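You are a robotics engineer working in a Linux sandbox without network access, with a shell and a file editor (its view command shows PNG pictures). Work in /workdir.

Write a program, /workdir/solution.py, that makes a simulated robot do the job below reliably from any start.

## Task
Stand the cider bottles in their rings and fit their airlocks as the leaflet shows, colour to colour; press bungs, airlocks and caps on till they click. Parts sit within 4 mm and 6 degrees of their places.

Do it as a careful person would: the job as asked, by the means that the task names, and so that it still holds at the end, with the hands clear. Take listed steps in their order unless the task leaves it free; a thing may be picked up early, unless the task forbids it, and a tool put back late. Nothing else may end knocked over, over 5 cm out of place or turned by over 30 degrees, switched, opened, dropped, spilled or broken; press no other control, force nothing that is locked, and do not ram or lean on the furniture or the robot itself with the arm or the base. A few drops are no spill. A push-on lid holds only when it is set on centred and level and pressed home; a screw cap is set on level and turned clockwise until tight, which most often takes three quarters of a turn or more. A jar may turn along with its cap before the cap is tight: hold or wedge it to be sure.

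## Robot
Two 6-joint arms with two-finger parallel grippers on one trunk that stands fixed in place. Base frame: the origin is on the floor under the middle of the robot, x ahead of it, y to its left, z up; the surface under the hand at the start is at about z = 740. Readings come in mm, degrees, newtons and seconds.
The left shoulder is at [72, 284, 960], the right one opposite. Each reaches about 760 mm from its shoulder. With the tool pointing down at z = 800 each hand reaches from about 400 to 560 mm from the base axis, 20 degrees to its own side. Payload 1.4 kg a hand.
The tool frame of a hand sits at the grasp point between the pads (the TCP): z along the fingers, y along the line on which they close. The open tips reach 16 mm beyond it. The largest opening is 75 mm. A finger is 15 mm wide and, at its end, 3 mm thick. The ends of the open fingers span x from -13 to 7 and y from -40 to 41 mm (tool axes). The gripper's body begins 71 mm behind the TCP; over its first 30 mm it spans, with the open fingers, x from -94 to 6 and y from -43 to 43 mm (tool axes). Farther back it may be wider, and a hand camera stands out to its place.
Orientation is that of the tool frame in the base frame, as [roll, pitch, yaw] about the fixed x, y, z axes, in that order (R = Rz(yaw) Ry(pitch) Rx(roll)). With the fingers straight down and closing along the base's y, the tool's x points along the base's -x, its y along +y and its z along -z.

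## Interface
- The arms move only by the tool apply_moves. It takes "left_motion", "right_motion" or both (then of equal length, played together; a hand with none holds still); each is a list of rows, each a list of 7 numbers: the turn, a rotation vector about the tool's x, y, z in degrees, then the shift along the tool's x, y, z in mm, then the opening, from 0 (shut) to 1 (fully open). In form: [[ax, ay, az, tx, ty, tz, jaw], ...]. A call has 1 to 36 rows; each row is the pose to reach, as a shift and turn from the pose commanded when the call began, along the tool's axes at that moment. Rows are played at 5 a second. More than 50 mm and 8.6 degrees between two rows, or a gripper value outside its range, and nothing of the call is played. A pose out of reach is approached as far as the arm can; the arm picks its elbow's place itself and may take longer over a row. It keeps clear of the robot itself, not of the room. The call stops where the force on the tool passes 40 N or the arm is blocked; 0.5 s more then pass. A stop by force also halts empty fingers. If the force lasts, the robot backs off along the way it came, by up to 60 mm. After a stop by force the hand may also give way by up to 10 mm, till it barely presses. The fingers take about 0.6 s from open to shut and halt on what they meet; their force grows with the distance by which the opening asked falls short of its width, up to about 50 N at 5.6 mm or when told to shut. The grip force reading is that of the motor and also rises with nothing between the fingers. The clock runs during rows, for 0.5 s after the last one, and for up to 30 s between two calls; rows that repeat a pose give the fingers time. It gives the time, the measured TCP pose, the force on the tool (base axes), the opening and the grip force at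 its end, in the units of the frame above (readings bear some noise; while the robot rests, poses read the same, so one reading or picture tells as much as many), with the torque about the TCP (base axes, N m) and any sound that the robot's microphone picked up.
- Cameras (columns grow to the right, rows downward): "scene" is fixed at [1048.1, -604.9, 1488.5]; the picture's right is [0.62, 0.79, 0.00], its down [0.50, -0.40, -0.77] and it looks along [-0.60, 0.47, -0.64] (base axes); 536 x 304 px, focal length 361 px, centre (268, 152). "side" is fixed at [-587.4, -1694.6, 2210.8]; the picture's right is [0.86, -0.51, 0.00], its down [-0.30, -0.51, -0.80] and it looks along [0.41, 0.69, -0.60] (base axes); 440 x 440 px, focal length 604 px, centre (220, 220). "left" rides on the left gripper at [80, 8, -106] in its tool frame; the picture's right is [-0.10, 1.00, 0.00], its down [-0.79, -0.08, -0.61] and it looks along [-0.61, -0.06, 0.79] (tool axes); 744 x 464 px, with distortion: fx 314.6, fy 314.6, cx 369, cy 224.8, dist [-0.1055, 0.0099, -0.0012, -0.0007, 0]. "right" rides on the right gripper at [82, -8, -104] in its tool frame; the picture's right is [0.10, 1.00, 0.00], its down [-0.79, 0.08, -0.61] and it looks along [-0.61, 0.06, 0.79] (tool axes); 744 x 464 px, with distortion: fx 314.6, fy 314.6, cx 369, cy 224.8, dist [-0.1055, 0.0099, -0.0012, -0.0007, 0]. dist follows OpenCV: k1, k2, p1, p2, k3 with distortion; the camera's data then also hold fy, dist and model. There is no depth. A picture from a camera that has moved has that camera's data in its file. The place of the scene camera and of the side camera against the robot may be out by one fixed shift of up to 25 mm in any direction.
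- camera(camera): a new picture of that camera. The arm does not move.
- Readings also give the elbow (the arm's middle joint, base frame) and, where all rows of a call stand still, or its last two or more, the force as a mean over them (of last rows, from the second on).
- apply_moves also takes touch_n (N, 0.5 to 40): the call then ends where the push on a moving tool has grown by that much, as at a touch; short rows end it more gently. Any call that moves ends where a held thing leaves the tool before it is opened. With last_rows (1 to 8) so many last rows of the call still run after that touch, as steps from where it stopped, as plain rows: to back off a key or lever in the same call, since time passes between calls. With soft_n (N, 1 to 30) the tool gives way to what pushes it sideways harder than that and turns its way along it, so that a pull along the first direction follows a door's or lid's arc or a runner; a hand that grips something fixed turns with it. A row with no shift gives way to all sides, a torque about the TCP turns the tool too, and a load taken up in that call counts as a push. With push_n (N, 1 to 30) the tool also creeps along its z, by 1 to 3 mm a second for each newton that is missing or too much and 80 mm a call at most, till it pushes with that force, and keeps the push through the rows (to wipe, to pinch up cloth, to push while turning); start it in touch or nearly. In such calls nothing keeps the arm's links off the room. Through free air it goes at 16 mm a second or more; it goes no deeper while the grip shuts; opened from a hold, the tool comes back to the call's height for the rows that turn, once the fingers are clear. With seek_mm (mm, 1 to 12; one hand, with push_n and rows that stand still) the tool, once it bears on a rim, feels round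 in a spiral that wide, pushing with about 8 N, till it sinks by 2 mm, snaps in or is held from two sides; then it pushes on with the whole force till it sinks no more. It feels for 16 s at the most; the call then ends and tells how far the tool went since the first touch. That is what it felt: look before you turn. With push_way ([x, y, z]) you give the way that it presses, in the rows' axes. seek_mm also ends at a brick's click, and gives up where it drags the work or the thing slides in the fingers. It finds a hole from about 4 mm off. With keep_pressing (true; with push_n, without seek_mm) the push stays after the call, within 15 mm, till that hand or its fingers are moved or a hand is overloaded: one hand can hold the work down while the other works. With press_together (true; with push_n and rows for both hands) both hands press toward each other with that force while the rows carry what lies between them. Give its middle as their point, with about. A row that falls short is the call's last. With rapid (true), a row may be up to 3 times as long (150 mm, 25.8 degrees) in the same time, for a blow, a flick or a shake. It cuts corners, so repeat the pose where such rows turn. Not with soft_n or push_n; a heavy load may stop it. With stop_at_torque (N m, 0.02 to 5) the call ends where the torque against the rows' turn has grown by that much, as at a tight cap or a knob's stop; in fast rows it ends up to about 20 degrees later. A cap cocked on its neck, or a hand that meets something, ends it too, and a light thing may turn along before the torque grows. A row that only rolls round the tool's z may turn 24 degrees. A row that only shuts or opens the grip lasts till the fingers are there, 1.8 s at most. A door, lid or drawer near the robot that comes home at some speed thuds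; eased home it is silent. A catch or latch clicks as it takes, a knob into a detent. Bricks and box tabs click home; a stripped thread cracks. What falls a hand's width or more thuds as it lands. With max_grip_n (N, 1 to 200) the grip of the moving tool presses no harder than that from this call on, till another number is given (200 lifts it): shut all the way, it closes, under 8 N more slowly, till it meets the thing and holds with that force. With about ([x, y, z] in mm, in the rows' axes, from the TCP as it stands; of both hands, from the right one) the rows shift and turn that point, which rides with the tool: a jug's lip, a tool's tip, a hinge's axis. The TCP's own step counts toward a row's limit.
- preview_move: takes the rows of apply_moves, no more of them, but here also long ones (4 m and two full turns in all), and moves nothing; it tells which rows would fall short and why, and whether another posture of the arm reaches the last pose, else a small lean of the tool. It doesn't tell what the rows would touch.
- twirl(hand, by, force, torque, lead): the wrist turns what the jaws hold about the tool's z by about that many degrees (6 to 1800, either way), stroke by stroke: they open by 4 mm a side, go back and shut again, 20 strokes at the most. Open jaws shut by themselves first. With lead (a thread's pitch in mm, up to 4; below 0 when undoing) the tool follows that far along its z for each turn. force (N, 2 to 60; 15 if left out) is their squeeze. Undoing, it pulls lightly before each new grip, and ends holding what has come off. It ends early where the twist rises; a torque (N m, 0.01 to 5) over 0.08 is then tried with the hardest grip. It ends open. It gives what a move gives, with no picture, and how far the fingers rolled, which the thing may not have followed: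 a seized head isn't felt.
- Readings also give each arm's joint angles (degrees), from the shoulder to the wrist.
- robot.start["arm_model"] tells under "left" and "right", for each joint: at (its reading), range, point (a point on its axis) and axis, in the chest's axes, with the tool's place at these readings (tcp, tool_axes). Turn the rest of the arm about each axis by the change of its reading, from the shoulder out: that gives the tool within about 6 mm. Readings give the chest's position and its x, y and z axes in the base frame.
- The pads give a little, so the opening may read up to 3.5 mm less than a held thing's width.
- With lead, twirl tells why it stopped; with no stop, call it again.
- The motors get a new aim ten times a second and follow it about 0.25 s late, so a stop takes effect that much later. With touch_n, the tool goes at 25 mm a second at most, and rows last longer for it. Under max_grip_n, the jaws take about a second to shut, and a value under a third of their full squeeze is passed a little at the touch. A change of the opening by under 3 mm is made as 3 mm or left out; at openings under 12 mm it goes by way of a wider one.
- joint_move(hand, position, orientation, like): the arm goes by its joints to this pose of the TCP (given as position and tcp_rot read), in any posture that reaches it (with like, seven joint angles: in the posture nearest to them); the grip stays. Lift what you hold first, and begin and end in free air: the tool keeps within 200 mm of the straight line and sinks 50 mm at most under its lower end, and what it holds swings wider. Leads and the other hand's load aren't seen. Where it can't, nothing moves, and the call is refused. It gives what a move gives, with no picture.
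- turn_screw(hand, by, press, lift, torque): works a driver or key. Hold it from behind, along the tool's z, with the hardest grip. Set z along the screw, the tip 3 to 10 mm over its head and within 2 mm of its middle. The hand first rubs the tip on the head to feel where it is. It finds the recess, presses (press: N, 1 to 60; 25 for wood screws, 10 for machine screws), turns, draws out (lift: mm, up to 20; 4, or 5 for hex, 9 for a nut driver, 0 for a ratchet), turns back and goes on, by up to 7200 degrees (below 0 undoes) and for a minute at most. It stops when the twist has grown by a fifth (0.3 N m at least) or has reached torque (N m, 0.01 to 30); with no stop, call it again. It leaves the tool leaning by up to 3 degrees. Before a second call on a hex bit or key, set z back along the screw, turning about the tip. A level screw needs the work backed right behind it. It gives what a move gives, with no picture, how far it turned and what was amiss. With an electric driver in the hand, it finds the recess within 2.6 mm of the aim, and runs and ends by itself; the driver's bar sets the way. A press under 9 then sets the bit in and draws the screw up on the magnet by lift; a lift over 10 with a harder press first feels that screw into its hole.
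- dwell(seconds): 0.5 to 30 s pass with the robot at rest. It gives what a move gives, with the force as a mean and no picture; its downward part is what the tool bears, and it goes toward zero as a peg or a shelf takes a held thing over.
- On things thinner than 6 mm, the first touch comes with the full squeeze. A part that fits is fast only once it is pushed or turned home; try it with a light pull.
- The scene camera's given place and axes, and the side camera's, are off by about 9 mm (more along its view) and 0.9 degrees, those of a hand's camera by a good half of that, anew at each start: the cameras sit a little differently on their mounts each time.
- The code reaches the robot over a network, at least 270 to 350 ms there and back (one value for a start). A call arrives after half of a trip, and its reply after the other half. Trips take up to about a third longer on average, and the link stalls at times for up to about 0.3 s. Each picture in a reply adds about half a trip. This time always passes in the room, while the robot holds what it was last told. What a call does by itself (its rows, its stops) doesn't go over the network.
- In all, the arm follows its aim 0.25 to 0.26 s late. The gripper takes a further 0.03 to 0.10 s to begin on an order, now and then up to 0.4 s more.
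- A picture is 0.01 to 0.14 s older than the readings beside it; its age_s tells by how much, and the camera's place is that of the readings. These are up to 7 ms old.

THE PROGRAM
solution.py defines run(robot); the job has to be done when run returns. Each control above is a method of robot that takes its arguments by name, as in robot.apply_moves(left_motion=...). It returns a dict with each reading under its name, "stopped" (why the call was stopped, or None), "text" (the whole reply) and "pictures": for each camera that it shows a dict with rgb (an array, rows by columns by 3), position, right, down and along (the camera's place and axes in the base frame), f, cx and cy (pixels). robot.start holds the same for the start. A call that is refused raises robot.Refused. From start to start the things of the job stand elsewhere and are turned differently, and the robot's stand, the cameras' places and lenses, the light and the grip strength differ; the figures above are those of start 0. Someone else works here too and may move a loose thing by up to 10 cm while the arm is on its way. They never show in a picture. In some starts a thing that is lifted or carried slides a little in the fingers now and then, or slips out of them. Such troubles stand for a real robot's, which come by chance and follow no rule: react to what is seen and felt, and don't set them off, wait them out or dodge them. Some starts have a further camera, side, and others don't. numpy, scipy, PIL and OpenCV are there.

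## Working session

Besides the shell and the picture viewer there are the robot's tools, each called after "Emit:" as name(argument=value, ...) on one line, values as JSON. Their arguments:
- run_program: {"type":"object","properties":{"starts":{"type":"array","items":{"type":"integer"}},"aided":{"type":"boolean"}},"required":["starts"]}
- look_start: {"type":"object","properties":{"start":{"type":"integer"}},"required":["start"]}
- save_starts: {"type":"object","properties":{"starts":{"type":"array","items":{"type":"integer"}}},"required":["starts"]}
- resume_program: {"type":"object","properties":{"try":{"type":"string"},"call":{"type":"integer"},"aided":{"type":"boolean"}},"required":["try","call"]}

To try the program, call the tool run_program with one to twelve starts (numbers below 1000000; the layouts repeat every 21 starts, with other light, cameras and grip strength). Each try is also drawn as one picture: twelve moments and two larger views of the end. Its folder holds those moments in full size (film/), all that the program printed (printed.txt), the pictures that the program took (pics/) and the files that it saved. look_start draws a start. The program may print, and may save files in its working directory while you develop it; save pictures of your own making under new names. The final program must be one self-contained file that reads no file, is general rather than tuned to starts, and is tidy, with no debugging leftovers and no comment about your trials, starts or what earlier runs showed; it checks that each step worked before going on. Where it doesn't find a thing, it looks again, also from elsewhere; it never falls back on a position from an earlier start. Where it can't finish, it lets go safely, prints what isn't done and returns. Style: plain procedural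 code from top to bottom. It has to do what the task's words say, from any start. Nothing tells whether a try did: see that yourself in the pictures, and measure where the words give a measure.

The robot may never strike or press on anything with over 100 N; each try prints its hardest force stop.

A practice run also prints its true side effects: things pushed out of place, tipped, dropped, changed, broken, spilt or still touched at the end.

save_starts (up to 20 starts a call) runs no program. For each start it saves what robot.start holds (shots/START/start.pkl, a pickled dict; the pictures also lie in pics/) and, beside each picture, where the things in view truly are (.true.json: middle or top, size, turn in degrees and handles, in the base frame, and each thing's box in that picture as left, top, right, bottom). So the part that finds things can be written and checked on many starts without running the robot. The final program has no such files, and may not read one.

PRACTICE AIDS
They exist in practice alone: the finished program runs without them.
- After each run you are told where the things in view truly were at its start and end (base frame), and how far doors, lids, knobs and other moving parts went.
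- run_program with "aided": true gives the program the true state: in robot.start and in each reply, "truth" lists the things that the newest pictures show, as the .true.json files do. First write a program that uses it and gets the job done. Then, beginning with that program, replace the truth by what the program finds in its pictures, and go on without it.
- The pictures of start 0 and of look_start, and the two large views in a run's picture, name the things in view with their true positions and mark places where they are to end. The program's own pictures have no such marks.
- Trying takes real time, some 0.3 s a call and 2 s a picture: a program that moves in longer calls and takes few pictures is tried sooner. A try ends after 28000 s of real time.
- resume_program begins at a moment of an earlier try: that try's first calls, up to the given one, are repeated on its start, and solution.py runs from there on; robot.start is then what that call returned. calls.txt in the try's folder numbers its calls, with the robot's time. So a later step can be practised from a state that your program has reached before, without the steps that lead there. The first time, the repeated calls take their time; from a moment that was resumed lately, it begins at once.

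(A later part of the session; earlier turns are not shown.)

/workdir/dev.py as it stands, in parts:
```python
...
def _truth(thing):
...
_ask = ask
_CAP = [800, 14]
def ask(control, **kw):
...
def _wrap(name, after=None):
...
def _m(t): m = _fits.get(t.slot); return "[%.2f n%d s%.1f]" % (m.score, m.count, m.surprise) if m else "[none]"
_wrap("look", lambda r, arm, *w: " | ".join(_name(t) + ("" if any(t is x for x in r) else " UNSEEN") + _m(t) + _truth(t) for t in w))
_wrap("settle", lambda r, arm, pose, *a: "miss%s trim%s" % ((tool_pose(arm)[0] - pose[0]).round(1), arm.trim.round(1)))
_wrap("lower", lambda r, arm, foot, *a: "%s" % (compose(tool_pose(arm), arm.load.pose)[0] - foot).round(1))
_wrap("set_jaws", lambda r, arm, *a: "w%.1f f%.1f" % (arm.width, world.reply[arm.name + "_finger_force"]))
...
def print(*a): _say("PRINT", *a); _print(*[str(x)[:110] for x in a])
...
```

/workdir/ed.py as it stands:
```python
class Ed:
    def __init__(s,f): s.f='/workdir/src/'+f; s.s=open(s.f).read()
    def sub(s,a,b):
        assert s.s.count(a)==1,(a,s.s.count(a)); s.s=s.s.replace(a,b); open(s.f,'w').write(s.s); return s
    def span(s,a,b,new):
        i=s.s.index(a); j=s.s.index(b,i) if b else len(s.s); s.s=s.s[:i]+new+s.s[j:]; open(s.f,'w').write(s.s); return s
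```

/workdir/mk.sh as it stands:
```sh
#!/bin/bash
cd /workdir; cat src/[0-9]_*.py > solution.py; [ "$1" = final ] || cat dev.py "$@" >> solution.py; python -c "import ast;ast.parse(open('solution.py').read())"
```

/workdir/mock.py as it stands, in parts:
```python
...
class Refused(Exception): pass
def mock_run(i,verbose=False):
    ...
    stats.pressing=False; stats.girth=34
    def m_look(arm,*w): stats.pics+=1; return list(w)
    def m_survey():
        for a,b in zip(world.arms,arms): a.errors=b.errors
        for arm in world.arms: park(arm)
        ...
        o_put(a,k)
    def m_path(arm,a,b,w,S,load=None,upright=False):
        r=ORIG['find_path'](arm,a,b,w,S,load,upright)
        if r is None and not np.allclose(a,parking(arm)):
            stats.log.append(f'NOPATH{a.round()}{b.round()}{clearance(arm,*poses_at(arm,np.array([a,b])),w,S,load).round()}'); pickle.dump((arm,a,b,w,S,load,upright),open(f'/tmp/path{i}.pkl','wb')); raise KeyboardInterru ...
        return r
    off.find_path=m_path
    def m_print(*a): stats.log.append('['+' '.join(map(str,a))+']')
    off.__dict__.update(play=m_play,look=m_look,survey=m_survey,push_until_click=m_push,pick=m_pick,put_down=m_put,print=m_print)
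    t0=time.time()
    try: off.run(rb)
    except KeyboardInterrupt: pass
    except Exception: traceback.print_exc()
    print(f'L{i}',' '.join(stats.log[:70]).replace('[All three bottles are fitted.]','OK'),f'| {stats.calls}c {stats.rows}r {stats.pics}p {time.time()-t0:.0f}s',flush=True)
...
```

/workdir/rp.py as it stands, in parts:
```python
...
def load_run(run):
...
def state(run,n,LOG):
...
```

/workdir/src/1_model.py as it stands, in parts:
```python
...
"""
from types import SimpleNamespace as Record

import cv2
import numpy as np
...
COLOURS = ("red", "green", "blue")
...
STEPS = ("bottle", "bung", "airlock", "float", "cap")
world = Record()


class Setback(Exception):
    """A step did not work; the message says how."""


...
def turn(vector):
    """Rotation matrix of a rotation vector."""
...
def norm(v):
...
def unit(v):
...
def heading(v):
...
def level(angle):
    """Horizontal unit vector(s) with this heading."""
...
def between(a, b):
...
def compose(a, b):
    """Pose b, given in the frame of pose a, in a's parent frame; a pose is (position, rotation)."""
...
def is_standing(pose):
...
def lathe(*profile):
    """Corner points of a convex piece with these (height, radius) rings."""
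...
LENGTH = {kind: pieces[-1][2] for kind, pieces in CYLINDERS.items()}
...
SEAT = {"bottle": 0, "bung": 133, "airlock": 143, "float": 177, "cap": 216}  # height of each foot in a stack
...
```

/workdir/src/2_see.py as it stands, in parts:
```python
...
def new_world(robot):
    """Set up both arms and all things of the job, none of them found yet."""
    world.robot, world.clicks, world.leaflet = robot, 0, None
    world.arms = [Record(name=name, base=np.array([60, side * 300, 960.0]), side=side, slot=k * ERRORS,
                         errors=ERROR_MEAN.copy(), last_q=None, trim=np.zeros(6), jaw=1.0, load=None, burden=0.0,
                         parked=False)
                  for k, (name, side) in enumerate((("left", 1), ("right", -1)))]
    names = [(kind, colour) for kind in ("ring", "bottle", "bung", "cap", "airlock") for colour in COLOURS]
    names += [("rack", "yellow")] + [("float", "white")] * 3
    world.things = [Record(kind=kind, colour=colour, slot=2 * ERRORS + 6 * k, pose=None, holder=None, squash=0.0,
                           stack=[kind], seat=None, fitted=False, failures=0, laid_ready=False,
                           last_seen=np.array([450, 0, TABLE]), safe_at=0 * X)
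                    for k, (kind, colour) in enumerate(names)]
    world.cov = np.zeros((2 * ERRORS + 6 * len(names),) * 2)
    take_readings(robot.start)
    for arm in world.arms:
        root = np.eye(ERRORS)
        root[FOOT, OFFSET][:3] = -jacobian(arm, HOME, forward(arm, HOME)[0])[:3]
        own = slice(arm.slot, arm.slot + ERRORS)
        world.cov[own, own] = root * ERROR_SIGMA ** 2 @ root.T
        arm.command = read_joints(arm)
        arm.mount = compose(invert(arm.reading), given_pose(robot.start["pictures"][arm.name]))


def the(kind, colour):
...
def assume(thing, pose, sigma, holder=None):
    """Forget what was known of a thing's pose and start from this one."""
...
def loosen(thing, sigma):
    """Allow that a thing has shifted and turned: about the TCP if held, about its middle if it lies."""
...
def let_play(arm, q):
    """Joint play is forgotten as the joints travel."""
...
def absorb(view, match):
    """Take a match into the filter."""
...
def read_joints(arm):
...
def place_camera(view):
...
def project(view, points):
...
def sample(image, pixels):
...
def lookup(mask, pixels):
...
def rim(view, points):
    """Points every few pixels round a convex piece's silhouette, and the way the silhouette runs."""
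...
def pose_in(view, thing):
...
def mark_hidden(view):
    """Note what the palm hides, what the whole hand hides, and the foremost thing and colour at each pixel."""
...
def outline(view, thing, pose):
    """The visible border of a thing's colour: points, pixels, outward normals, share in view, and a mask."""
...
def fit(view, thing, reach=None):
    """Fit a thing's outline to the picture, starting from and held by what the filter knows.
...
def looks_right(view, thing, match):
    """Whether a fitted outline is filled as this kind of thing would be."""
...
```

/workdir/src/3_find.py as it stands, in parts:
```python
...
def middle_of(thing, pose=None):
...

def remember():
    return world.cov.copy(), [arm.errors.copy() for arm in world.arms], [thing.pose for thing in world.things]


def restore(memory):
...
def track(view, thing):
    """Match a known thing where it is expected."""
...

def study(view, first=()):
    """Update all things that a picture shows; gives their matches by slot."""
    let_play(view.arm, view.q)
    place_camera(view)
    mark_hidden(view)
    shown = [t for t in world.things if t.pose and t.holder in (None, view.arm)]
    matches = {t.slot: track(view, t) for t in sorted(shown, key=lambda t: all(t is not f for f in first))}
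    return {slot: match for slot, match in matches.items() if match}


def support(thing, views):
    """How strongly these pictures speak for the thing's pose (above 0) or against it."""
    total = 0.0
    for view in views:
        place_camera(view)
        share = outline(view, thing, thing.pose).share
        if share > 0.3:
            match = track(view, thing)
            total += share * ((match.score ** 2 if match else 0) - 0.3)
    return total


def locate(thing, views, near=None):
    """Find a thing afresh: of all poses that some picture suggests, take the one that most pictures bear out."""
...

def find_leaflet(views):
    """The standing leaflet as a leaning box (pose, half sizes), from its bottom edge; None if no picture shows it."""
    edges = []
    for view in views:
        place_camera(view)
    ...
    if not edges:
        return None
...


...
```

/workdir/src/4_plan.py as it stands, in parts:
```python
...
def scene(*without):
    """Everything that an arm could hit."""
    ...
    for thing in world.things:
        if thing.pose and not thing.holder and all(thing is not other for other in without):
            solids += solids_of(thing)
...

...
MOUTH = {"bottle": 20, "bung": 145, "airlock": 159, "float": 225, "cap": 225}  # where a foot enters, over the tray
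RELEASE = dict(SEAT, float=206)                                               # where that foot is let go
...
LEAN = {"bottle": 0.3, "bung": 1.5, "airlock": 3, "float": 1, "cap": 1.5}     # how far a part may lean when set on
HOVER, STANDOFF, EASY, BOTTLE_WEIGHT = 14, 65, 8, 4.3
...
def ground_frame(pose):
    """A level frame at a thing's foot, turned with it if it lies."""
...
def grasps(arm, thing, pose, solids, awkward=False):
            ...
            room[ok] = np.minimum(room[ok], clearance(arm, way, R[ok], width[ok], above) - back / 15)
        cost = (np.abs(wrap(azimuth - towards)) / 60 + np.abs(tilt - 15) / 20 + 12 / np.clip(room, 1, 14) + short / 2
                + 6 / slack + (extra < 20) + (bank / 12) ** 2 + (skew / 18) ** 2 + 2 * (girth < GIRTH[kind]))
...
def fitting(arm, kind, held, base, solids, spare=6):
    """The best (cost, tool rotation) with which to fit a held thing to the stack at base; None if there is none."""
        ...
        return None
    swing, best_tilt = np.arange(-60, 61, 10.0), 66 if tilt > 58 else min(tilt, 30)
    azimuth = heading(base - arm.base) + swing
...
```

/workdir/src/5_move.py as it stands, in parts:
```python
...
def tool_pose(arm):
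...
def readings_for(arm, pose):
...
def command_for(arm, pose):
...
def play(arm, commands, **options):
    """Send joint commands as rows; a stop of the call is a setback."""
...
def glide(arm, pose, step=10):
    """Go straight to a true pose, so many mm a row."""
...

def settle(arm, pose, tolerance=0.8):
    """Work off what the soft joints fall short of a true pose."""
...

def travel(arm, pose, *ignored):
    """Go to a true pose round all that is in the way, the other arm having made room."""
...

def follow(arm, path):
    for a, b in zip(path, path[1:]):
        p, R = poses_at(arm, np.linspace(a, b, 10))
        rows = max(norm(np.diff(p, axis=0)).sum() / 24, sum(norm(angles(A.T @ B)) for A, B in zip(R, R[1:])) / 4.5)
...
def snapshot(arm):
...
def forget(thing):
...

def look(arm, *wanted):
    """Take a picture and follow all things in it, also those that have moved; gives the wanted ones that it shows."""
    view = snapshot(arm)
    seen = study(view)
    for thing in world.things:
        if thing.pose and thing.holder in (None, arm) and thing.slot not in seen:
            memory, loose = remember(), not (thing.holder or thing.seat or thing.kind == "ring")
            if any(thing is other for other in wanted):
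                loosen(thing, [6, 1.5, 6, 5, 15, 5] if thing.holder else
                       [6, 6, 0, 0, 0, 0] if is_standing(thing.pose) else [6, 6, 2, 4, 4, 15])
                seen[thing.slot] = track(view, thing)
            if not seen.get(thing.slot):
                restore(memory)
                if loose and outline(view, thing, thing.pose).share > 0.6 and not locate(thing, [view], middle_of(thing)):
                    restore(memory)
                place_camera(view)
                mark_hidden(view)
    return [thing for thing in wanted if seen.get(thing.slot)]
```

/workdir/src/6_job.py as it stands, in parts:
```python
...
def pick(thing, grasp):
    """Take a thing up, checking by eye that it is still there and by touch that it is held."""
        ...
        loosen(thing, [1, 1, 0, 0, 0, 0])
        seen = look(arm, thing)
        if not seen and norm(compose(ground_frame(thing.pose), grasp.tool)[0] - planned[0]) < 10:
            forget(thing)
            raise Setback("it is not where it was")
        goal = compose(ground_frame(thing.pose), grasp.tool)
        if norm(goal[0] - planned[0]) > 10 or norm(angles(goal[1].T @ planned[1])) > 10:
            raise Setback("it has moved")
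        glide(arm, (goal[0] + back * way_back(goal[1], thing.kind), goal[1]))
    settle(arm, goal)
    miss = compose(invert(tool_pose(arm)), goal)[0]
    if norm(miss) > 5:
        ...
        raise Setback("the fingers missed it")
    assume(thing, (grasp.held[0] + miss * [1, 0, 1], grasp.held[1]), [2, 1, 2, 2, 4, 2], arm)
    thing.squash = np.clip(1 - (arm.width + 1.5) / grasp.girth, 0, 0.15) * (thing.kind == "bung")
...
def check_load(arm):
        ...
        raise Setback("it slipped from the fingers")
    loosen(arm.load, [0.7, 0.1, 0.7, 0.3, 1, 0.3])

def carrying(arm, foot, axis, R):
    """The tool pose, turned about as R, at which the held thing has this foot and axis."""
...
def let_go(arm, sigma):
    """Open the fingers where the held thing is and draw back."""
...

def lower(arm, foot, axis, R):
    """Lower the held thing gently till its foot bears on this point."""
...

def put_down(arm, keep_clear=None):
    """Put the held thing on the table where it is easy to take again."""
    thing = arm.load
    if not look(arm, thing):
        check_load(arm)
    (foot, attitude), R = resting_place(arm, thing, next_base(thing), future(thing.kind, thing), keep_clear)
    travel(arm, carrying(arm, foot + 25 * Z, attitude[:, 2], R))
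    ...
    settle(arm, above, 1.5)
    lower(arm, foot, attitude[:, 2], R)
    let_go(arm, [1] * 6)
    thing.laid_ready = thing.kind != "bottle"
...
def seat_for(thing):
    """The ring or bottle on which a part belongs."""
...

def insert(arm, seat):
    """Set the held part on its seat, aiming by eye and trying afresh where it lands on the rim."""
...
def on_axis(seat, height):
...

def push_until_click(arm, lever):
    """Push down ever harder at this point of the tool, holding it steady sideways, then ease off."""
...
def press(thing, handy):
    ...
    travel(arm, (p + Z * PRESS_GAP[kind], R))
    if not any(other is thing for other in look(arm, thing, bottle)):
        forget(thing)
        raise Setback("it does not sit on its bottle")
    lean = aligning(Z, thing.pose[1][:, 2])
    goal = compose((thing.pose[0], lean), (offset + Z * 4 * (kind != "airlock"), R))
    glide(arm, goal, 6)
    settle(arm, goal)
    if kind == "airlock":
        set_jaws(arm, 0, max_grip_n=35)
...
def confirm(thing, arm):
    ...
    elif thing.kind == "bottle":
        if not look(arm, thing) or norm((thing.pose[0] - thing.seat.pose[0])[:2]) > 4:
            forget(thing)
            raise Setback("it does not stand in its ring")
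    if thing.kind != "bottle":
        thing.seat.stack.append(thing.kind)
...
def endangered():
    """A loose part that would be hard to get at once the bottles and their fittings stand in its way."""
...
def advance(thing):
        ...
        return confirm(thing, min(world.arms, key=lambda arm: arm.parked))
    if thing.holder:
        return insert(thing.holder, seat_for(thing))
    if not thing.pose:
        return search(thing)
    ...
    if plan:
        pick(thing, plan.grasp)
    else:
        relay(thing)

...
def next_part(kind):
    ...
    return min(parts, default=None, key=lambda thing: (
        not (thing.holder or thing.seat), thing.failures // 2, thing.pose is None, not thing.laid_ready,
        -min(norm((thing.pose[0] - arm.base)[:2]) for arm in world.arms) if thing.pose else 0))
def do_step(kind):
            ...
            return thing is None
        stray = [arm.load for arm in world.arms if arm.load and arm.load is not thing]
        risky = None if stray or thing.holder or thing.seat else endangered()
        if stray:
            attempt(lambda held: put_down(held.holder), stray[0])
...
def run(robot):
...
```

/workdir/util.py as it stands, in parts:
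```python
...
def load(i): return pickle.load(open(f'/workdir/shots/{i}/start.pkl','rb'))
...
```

View /workdir/view/a.png

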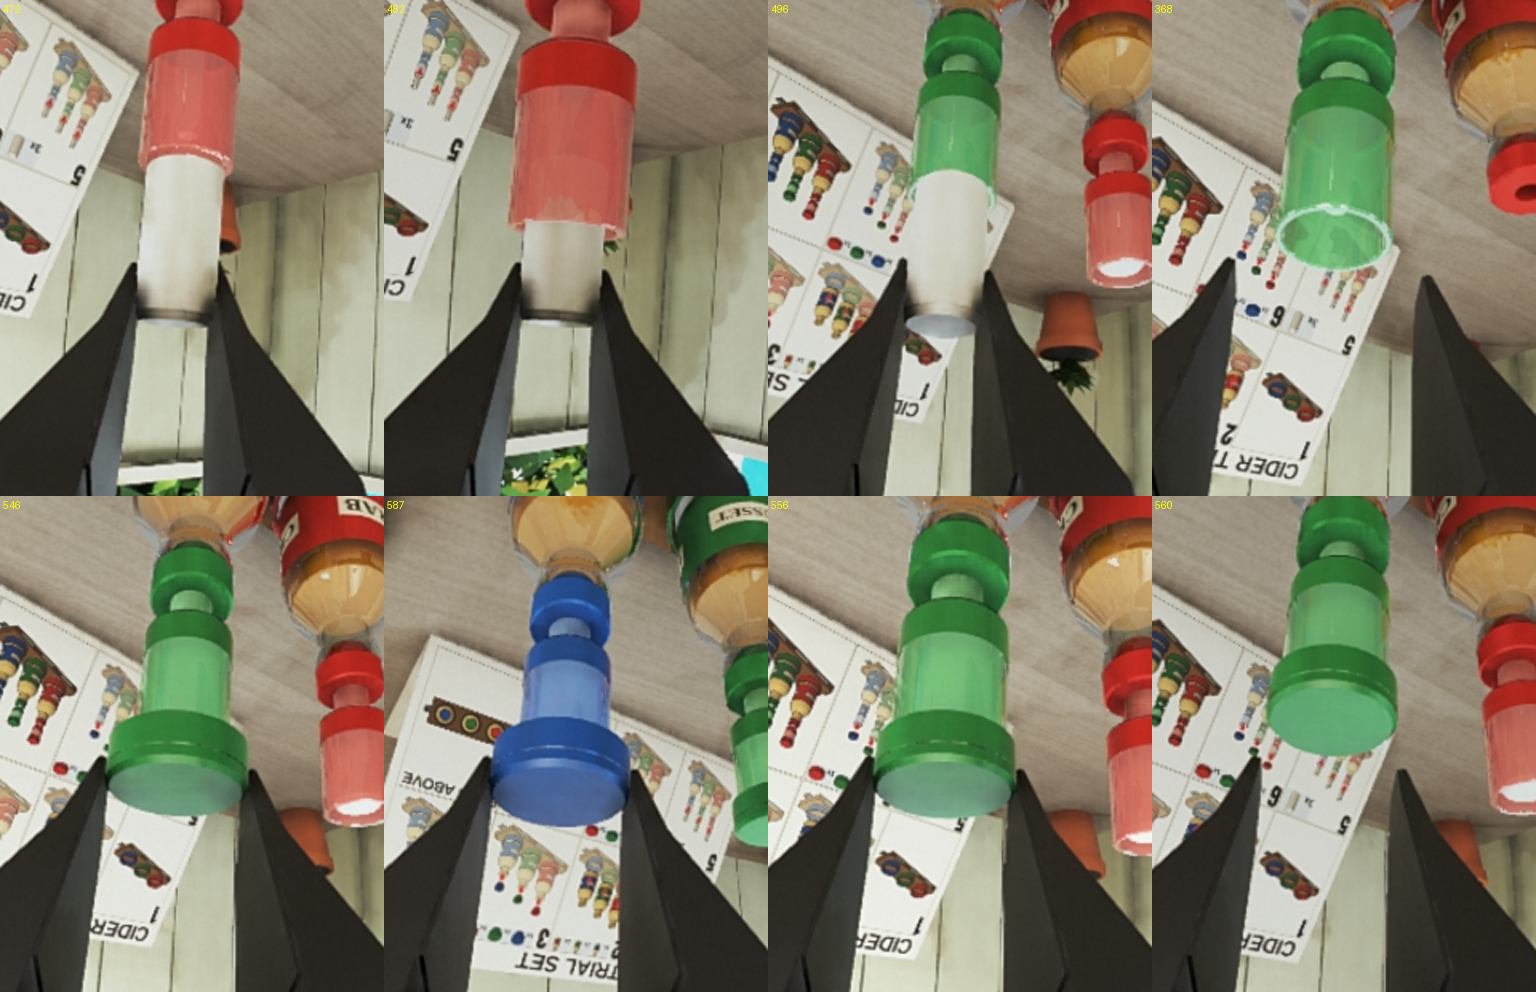

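```bash
cd /workdir && cat > t21.py <<'EOF'
from rp import *
import subprocess
N=(468,472,475,493,496,499,515,518,521,284,287,290,543,546,549)
subprocess.run(['python','replay.py','022',*map(str,N)])
start,LOG=load_run('022')
for n in N:
    v=state('022',n,LOG); t=v.arm.load; row=[]
    if n in(468,493,515,284,543):
        assume(t,t.pose,[.7,.5,.7,1,2,1],v.arm)
    for sq in (0,.02,.04,.06):
        t.squash=sq; m=fit(v,t)
        row.append('%.2f s%.1f d%s r%.2f'%(m.score,m.surprise,(middle_of(t,m.pose)-middle_of(t,pose_in(v,t))).round(1),np.sqrt((m.misses[m.found]**2).mean())))
    print(n,t.kind,v.width,*row,sep=' | ')
EOF
python t21.py
```

```text
blue airlock: it has moved
468 | float | 20.8 | 0.87 s3.1 d[0.7 0.3 1.1] r0.96 | 0.84 s4.4 d[1.  0.3 1. ] r0.96 | 0.59 s5.0 d[1.1 0.3 0.7] r0.77 | 0.39 s3.6 d[0.7 0.3 0.6] r0.90
472 | float | 20.8 | 0.91 s3.4 d[ 1.1  1.  -1. ] r0.59 | 0.87 s4.3 d[ 1.2  1.1 -1. ] r0.57 | 0.69 s4.4 d[ 1.1  1.  -1. ] r0.60 | 0.39 s2.5 d[ 0.6  0.4 -0.9] r0.69
475 | float | 20.8 | 0.92 s3.1 d[-0.1 -0.2  0.1] r0.66 | 0.71 s3.0 d[ 0.1  0.1 -0. ] r0.62 | 0.52 s2.7 d[-0.1  0.  -0. ] r0.59 | 0.38 s1.8 d[-0.3 -0.2 -0. ] r0.66
493 | float | 20.8 | 0.97 s1.1 d[ 0.1  0.4 -0.3] r0.40 | 0.97 s2.1 d[ 0.4  0.2 -0.5] r0.41 | 0.96 s2.8 d[ 0.4  0.2 -0.5] r0.42 | 0.84 s2.9 d[ 0.2  0.3 -0.4] r0.48
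496 | float | 20.8 | 0.73 s1.3 d[-0.5 -0.3  0.3] r0.62 | 0.74 s1.4 d[0.1 0.  0. ] r0.56 | 0.74 s1.9 d[ 0.2  0.1 -0.1] r0.58 | 0.66 s2.2 d[ 0.1  0.1 -0.1] r0.68
499 | float | 20.8 | 0.63 s0.9 d[-0.4 -0.2  0.3] r0.62 | 0.62 s0.6 d[-0.1 -0.   0.1] r0.59 | 0.62 s1.3 d[ 0.1  0.1 -0. ] r0.59 | 0.60 s1.8 d[ 0.1  0.2 -0. ] r0.72
515 | float | 21.4 | 0.94 s1.6 d[-0.3  0.  -0.6] r0.27 | 0.96 s2.6 d[-0.2  0.2 -0.8] r0.42 | 0.87 s3.2 d[-0.2  0.2 -0.7] r0.67 | 0.58 s3.0 d[-0.3  0.1 -0.6] r1.04
518 | float | 21.7 | 0.78 s1.0 d[-0.3 -0.1  0.2] r0.51 | 0.76 s1.8 d[ 0.1  0.1 -0.1] r0.57 | 0.71 s2.6 d[ 0.   0.  -0.1] r0.65 | 0.60 s2.7 d[-0.1 -0.  -0.1] r0.98
521 | float | 21.4 | 0.59 s0.7 d[-0.2 -0.1  0.1] r0.52 | 0.57 s1.5 d[-0. -0.  0.] r0.59 | 0.57 s2.3 d[-0. -0. -0.] r0.65 | 0.55 s2.8 d[ 0.1  0.  -0.1] r0.79
284 | airlock | 32.5 | 0.86 s2.2 d[-0.5 -1.   0.5] r0.54 | 0.87 s2.9 d[-0.5 -1.   0.5] r0.55 | 0.79 s2.7 d[-0.5 -0.9  0.5] r0.54 | 0.67 s2.5 d[-0.6 -0.9  0.3] r0.59
287 | airlock | 32.5 | 0.78 s1.7 d[ 0.2 -0.1 -0.1] r0.80 | 0.75 s2.4 d[ 0.3 -0.  -0.1] r0.74 | 0.68 s1.9 d[ 0.3  0.  -0.1] r0.71 | 0.68 s1.4 d[ 0.2  0.  -0.1] r0.56
290 | airlock | 32.5 | 0.74 s1.2 d[ 0.2  0.  -0.1] r0.87 | 0.74 s1.8 d[ 0.4  0.1 -0.1] r0.77 | 0.71 s2.2 d[ 0.4  0.1 -0. ] r0.68 | 0.68 s1.1 d[ 0.1  0.  -0.1] r0.58
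543 | cap | 39.4 | 0.97 s1.1 d[-0.3  0.4 -0.6] r0.31 | 0.94 s1.6 d[-0.7  0.6 -0.4] r0.40 | 0.92 s2.2 d[-0.7  0.7 -0.4] r0.34 | 0.78 s2.4 d[-0.8  0.7 -0.4] r0.22
546 | cap | 39.4 | 0.90 s0.7 d[-0.1 -0.1  0.1] r0.53 | 0.94 s1.6 d[-0.7 -0.5  0.4] r0.41 | 0.89 s2.2 d[-0.9 -0.7  0.5] r0.39 | 0.78 s2.3 d[-0.9 -0.6  0.5] r0.40
549 | cap | 39.4 | 0.92 s0.4 d[ 0.1  0.1 -0. ] r0.46 | 0.92 s0.9 d[-0.4 -0.3  0.2] r0.45 | 0.95 s1.7 d[-0.8 -0.5  0.5] r0.39 | 0.88 s2.0 d[-0.9 -0.5  0.5] r0.36
```

```bash
cd /workdir && cat > p.py <<'EOF'
from ed import Ed
e=Ed('1_model.py')
e.sub('''from types import SimpleNamespace as Record

import cv2''','import cv2')
e.sub('''world = Record()


class Setback(Exception):
    """A step did not work; the message says how."""
''','''

class Record:
    """A plain bundle of named values."""

    def __init__(self, **values):
        vars(self).update(values)


class Setback(Exception):
    """A step did not work; the message says how."""


world = Record()
''')
e=Ed('2_see.py')
e.sub("failures=0, laid_ready=False,","failures=0, laid_ready=False, seen=False,")
e=Ed('3_find.py')
e.span('def study(view, first=()):','def support(','''def study(view):
    """Update all things that a picture shows, and note which they are."""
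    let_play(view.arm, view.q)
    place_camera(view)
    mark_hidden(view)
    for thing in world.things:
        thing.seen = bool(thing.pose and thing.holder in (None, view.arm) and track(view, thing))


''')
e.sub('''def find_leaflet(views):''','''def find_askew(view, thing):
    """Find a part that has come to sit askew on its stack; tells whether it does."""
    memory, middle, found = remember(), middle_of(thing) + 4 * Z, []
    for lean in [0 * X, *(22 * level(np.arange(0, 360, 60.0)))]:
        pose = middle - turn(lean)[:, 2] * min(LENGTH[thing.kind] / 2, 13) - Z * max(LENGTH[thing.kind] / 2 - 13, 0), turn(lean)
        assume(thing, pose, [5, 5, 4, 10, 10, 0])
        match = fit(view, thing)
        if match and match.score > 0.7 and match.surprise < 4 and looks_right(view, thing, match):
            absorb(view, match)
            found.append((match.score, remember()))
        restore(memory)
        place_camera(view)
    if found:
        restore(max(found, key=lambda f: f[0])[1])
    return bool(found)


def shows_float(view, bottle):
    """Whether the white top of a float shows in a stack's cup."""
    top = on_axis(bottle, SEAT["float"] + LENGTH["float"])
    away = unit((top - view.camera[0]) * [1, 1, 0])
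    rgb = sample(view.rgb, project(view, top + 4 * away + lathe((0, 2), (0, 4))))
    return (rgb.min(1) / (rgb.max(1) + 1) > 0.75).mean() > 0.5


def find_leaflet(views):''')
e.sub('''def remember():''','''def on_axis(thing, height):
    return thing.pose[0] + thing.pose[1][:, 2] * height


def remember():''')
e=Ed('4_plan.py')
e.sub("all(thing is not other for other in without)","thing not in without")
e=Ed('5_move.py')
e.span('def settle(','def travel(','''def settle(arm, pose, tolerance, tries=3):
    """Work off what the soft joints fall short of a true pose; its height counts half."""
    for _ in range(tries):
        if norm((tool_pose(arm)[0] - pose[0]) * [1, 1, 0.5]) < tolerance:
            break
        arm.trim = np.clip(arm.trim + 0.7 * (readings_for(arm, pose) - read_joints(arm)), -4, 4)
        play(arm, [command_for(arm, pose)])


''')
e.sub('''def follow(arm, path):
''','''def follow(arm, path):
    arm.trim = np.zeros(6)
''')
e.span('def look(arm','','''def look(arm, *wanted):
    """Take a picture and follow all things in it, also those that have moved; try harder for the wanted ones."""
    view = snapshot(arm)
    study(view)
    for thing in world.things:
        if thing.pose and thing.holder in (None, arm) and not thing.seen:
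            memory, loose = remember(), not (thing.holder or thing.seat or thing.kind == "ring")
            if thing in wanted:
                loosen(thing, [6, 1.5, 6, 5, 15, 5] if thing.holder else
                       [6, 6, 0, 0, 0, 0] if is_standing(thing.pose) else [6, 6, 2, 4, 4, 15])
                thing.seen = bool(track(view, thing))
            if not thing.seen:
                restore(memory)
                if loose and outline(view, thing, thing.pose).share > 0.6:
                    thing.seen = locate(thing, [view], middle_of(thing))
                if not thing.seen:
                    restore(memory)
                place_camera(view)
                mark_hidden(view)
    return view
''')
e=Ed('6_job.py')
e.sub('''        seen = look(arm, thing)
        if not seen and norm(compose(ground_frame(thing.pose), grasp.tool)[0] - planned[0]) < 10:
''','''        view = look(arm, thing)
        if not thing.seen and (back or outline(view, thing, thing.pose).share > 0.5):
''')
e.sub("    settle(arm, goal)\n    miss","    settle(arm, goal, 0.9)\n    miss")
e.sub("[2, 1, 2, 2, 4, 2], arm)","[1, 0.7, 1, 1.5, 3, 1.5], arm)")
e.sub("[0.7, 0.1, 0.7, 0.3, 1, 0.3]","[0.3, 0.1, 0.3, 0.3, 0.7, 0.3]")
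e.span('def lower(arm','def put_down','''def foot_of(arm):
    return compose(tool_pose(arm), arm.load.pose)[0]


''')
e.sub('''    if not look(arm, thing):
        check_load(arm)
''','''    look(arm, thing)
''')
e.sub("    lower(arm, foot, attitude[:, 2], R)\n","    glide(arm, carrying(arm, foot - 2 * Z, attitude[:, 2], R), 3)\n")
e.span('def insert(arm','def push_until_click','''def take_aim(arm, seat, R):
    """Hover over a seat till the picture shows the held part straight above it."""
    height = MOUTH[arm.load.kind] + HOVER
    for _ in range(3):
        over = carrying(arm, on_axis(seat, height), Z, R)
        glide(arm, over)
        check_load(arm)
        look(arm, arm.load, seat)
        if norm(carrying(arm, on_axis(seat, height), Z, R)[0] - over[0]) < 3:
            break
    if not arm.load.seen:
        raise Setback("the held part is not seen")


def dip(arm, seat, R, dodge):
    """Lower the held part a little way into its seat's mouth; tells whether it entered."""
    mouth = on_axis(seat, MOUTH[arm.load.kind]) + dodge
    close = carrying(arm, mouth + 4 * Z, Z, R)
    glide(arm, close, 5)
    settle(arm, close, 1.0 if arm.load.kind == "float" else 0.6, 5)
    play(arm, [command_for(arm, carrying(arm, mouth - Z * depth, Z, R)) for depth in (0.5, 5)])
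    return (mouth - foot_of(arm))[2] > 2


def insert(arm, seat):
    """Set the held part on its seat, aiming by eye and trying afresh where it lands on the rim."""
    thing = arm.load
    kind = thing.kind
    look(arm, thing)
    way = fitting(arm, kind, thing.pose, seat.pose[0], scene(), 2)
    if way is None:
        thing.failures += 1
        return put_down(arm)
    R = way[1]
    ahead, left = level(heading(R[:, 1]) - np.array([90, 0]))
    travel(arm, carrying(arm, on_axis(seat, MOUTH[kind] + HOVER) - 30 * ahead, Z, R))
    check_load(arm)
    loosen(seat, [0.7, 0.7, 0, 0, 0, 0])
    look(arm, thing, seat)
    for forth, across in ((0, 0), (0, 0), (-1, 0), (1, 0), (0, 1), (0, -1), (-2, 0), (2, 0)):
        take_aim(arm, seat, R)
        dodge = (forth * ahead + across * left) * (2.5 if kind in ("bottle", "float") else 1.3)
        if dip(arm, seat, R, dodge):
            glide(arm, carrying(arm, on_axis(seat, RELEASE[kind] - 1) + dodge / 2, Z, R), 3)
            loosen(thing, [1.5, 0.3, 1.5, 1, 4, 1])
            look(arm, thing, seat)
            if (foot_of(arm) - on_axis(seat, RELEASE[kind]))[2] < (MOUTH[kind] - RELEASE[kind]) / 2:
                let_go(arm, [1] * 6)
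                thing.seat = seat
                assume(thing, (on_axis(seat, SEAT[kind]), np.eye(3)), [1.5, 1.5, 1, *[LEAN[kind]] * 2, 0])
                return
    raise Setback("it does not go in")


''')
e.sub('''    if not any(other is thing for other in look(arm, thing, bottle)):
        forget(thing)
        raise Setback("it does not sit on its bottle")
''','''    view = look(arm, thing, bottle)
    if not thing.seen and not find_askew(view, thing):
        forget(thing)
        raise Setback("it is not on its bottle")
    if norm(thing.pose[0] - on_axis(bottle, SEAT[kind])) > 6 or between(thing.pose[1][:, 2], Z) > 12:
        thing.seat = None
        raise Setback("it sits askew")
''')
e.sub("    glide(arm, goal, 6)\n    settle(arm, goal)\n","    glide(arm, goal, 6)\n    settle(arm, goal, 1.0)\n")
e.sub('''        if not look(arm, thing) or norm((thing.pose[0] - thing.seat.pose[0])[:2]) > 4:
            forget(thing)
            raise Setback("it does not stand in its ring")
''','''        look(arm, thing)
        if not thing.seen or norm((thing.pose[0] - thing.seat.pose[0])[:2]) > 5:
            forget(thing)
            raise Setback("it does not stand in its ring")
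    elif not shows_float(look(arm, thing.seat), thing.seat):
        forget(thing)
        raise Setback("it is not in its cup")
''')
e.sub('''    risky = None if''','''    risky = None if''')
s=open('dev.py').read()
s=s.replace('''("" if any(t is x for x in r) else " UNSEEN")''','''("" if t.seen else " UNSEEN")''')
s=s.replace('''_wrap("lower", lambda r, arm, foot, *a: "%s" % (compose(tool_pose(arm), arm.load.pose)[0] - foot).round(1))''','''_wrap("dip", lambda r, arm, seat, *a: "%s %s" % (r, (foot_of(arm) - on_axis(seat, MOUTH[arm.load.kind])).round(1)))
_wrap("shows_float", lambda r, *a: r); _wrap("find_askew", lambda r, v, t: "%s %s" % (r, _truth(t)))''')
open('dev.py','w').write(s)
s=open('mock.py').read()
s=s.replace("def m_look(arm,*w): stats.pics+=1; return list(w)","def m_look(arm,*w):\n        stats.pics+=1\n        for t in w: t.seen=True").replace("play=m_play,","play=m_play,shows_float=lambda *a:True,")
open('mock.py','w').write(s)
EOF
python p.py; grep -n "def on_axis" src/*; bash mk.sh; python mock.py 0
cat > t21.py <<'EOF'
from rp import *
import subprocess
N=(472,496,499,503,518,521,528,546,549,560,587,368,439,609)
subprocess.run(['python','replay.py','022',*map(str,N)])
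start,LOG=load_run('022')
for n in N:
    v=state('022',n,LOG); row=[]
    for c in COLOURS:
        b=the('bottle',c); top=on_axis(b,221); px=project(v,top[None])[0]
        if 'airlock' in b.stack and 'cap' not in b.stack and 10<px[0]<734 and 10<px[1]<454 and not lookup(v.behind_hand,px[None])[0]:
            away = unit((top - v.camera[0]) * [1, 1, 0]); rgb = sample(v.rgb, project(v, top + 4 * away + lathe((0, 2), (0, 4))))
            row.append((c,'float' in b.stack,shows_float(v,b),np.percentile(rgb.min(1) / (rgb.max(1) + 1),[10,50,90]),round(90-between(v.camera[0]-top,Z))))
    print(n,*row)
EOF
python t21.py
```

```text
src/3_find.py:77:def on_axis(thing, height):
L0 bot-g:r42 bot-b:l44 bot-r:l16 bun-b:r16 bun-g:r20 bun-r:r32 air-b:r24> air-b:r-24 air-g:r12> air-g:r-24 air-r:r16> air-r:l-24 flo-w:r46 flo-w:r32 flo-w:r28 cap-g:r28 cap-b:r28 cap-r:r38 OK | 390c 2511r 117p 25s
blue airlock: it has moved
472 ('green', False, np.False_, array([0.57, 0.58, 0.6 ]), 31)
496 ('red', True, np.True_, array([0.95, 0.97, 0.98]), 26) ('blue', False, np.False_, array([0.49, 0.51, 0.54]), 37)
499 ('red', True, np.True_, array([0.97, 0.97, 0.98]), 27) ('green', False, np.False_, array([0.57, 0.58, 0.59]), 38) ('blue', False, np.False_, array([0.5 , 0.51, 0.52]), 41)
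503 ('red', True, np.True_, array([0.94, 0.98, 0.98]), 18) ('blue', False, np.False_, array([0.51, 0.52, 0.58]), 29)
518 ('red', True, np.True_, array([0.94, 0.97, 0.98]), 22) ('green', True, np.True_, array([0.83, 0.96, 0.97]), 29)
521 ('red', True, np.True_, array([0.96, 0.97, 0.98]), 23) ('green', True, np.True_, array([0.88, 0.97, 0.97]), 32) ('blue', False, np.False_, array([0.54, 0.55, 0.57]), 43)
528 ('red', True, np.True_, array([0.93, 0.96, 0.98]), 17) ('green', True, np.True_, array([0.88, 0.96, 0.97]), 24)
546 ('red', True, np.True_, array([0.97, 0.97, 0.98]), 22) ('blue', True, np.True_, array([0.85, 0.97, 0.97]), 33)
549 ('red', True, np.True_, array([0.96, 0.97, 0.98]), 24) ('green', True, np.True_, array([0.73, 0.95, 0.96]), 35) ('blue', True, np.True_, array([0.64, 0.97, 0.97]), 38)
560 ('red', True, np.True_, array([0.97, 0.97, 0.98]), 26) ('green', True, np.False_, array([0.55, 0.55, 0.56]), 37) ('blue', True, np.True_, array([0.89, 0.97, 0.97]), 39)
587 ('red', True, np.True_, array([0.91, 0.97, 0.98]), 19)
368 ('blue', False, np.False_, array([0.5 , 0.51, 0.53]), 37)
439 ('green', False, np.False_, array([0.51, 0.52, 0.53]), 23) ('blue', False, np.False_, array([0.48, 0.5 , 0.56]), 16)
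609 ('red', True, np.True_, array([0.94, 0.97, 0.98]), 22) ('blue', True, np.False_, array([0.4 , 0.4 , 0.41]), 42)
```

```bash
cd /workdir && cat > p.py <<'EOF'
from ed import Ed
e=Ed('3_find.py')
e.sub("(rgb.max(1) + 1) > 0.75).mean() > 0.5","(rgb.max(1) + 1) > 0.72).mean() > 0.5")
e=Ed('4_plan.py')
e.sub("np.abs(tilt - 15) / 20 + 12",'np.abs(tilt - (34 if kind == "bottle" else 15)) / 20 + 12')
e.sub("66 if tilt > 58 else min(tilt, 30)",'66 if tilt > 58 else 34 if kind == "bottle" else min(tilt, 30)')
e=Ed('6_job.py')
e.sub('''        thing.failures += 1
        return put_down(arm)
''','''        raise Setback("it lies badly in the fingers")
''')
e.sub('''    if thing.holder:
        return insert(thing.holder, seat_for(thing))
''','')
e.sub('''        pick(thing, plan.grasp)
    else:''','''        pick(thing, plan.grasp)
        insert(plan.grasp.arm, seat_for(thing))
    else:''')
e.sub('''        stray = [arm.load for arm in world.arms if arm.load and arm.load is not thing]
        risky = None if stray or thing.holder or thing.seat else endangered()
''','''        stray = [arm.load for arm in world.arms if arm.load]
        risky = None if stray or thing.seat else endangered()
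''')
e.sub("not (thing.holder or thing.seat), thing.failures // 2","not thing.seat, thing.failures // 2")
s=open('dev.py').read()
s=s.replace('_wrap("shows_float", lambda r, *a: r)','''_wrap("shows_float", lambda r, v, b: "%s %s" % (r, sample(v.rgb, project(v, on_axis(b, 221) + np.outer([4, 0], unit((b.pose[0] - v.camera[0]) * [1, 1, 0])) - np.outer([0, 25], Z))).round().tolist()))''')
s=s.replace('_CAP = [800, 14]','_CAP = [900, 14]')
open('dev.py','w').write(s)
EOF
python p.py; bash mk.sh; (bash both.sh mock.py > mock.out 2>&1 &)
```

```text
(no output)
```

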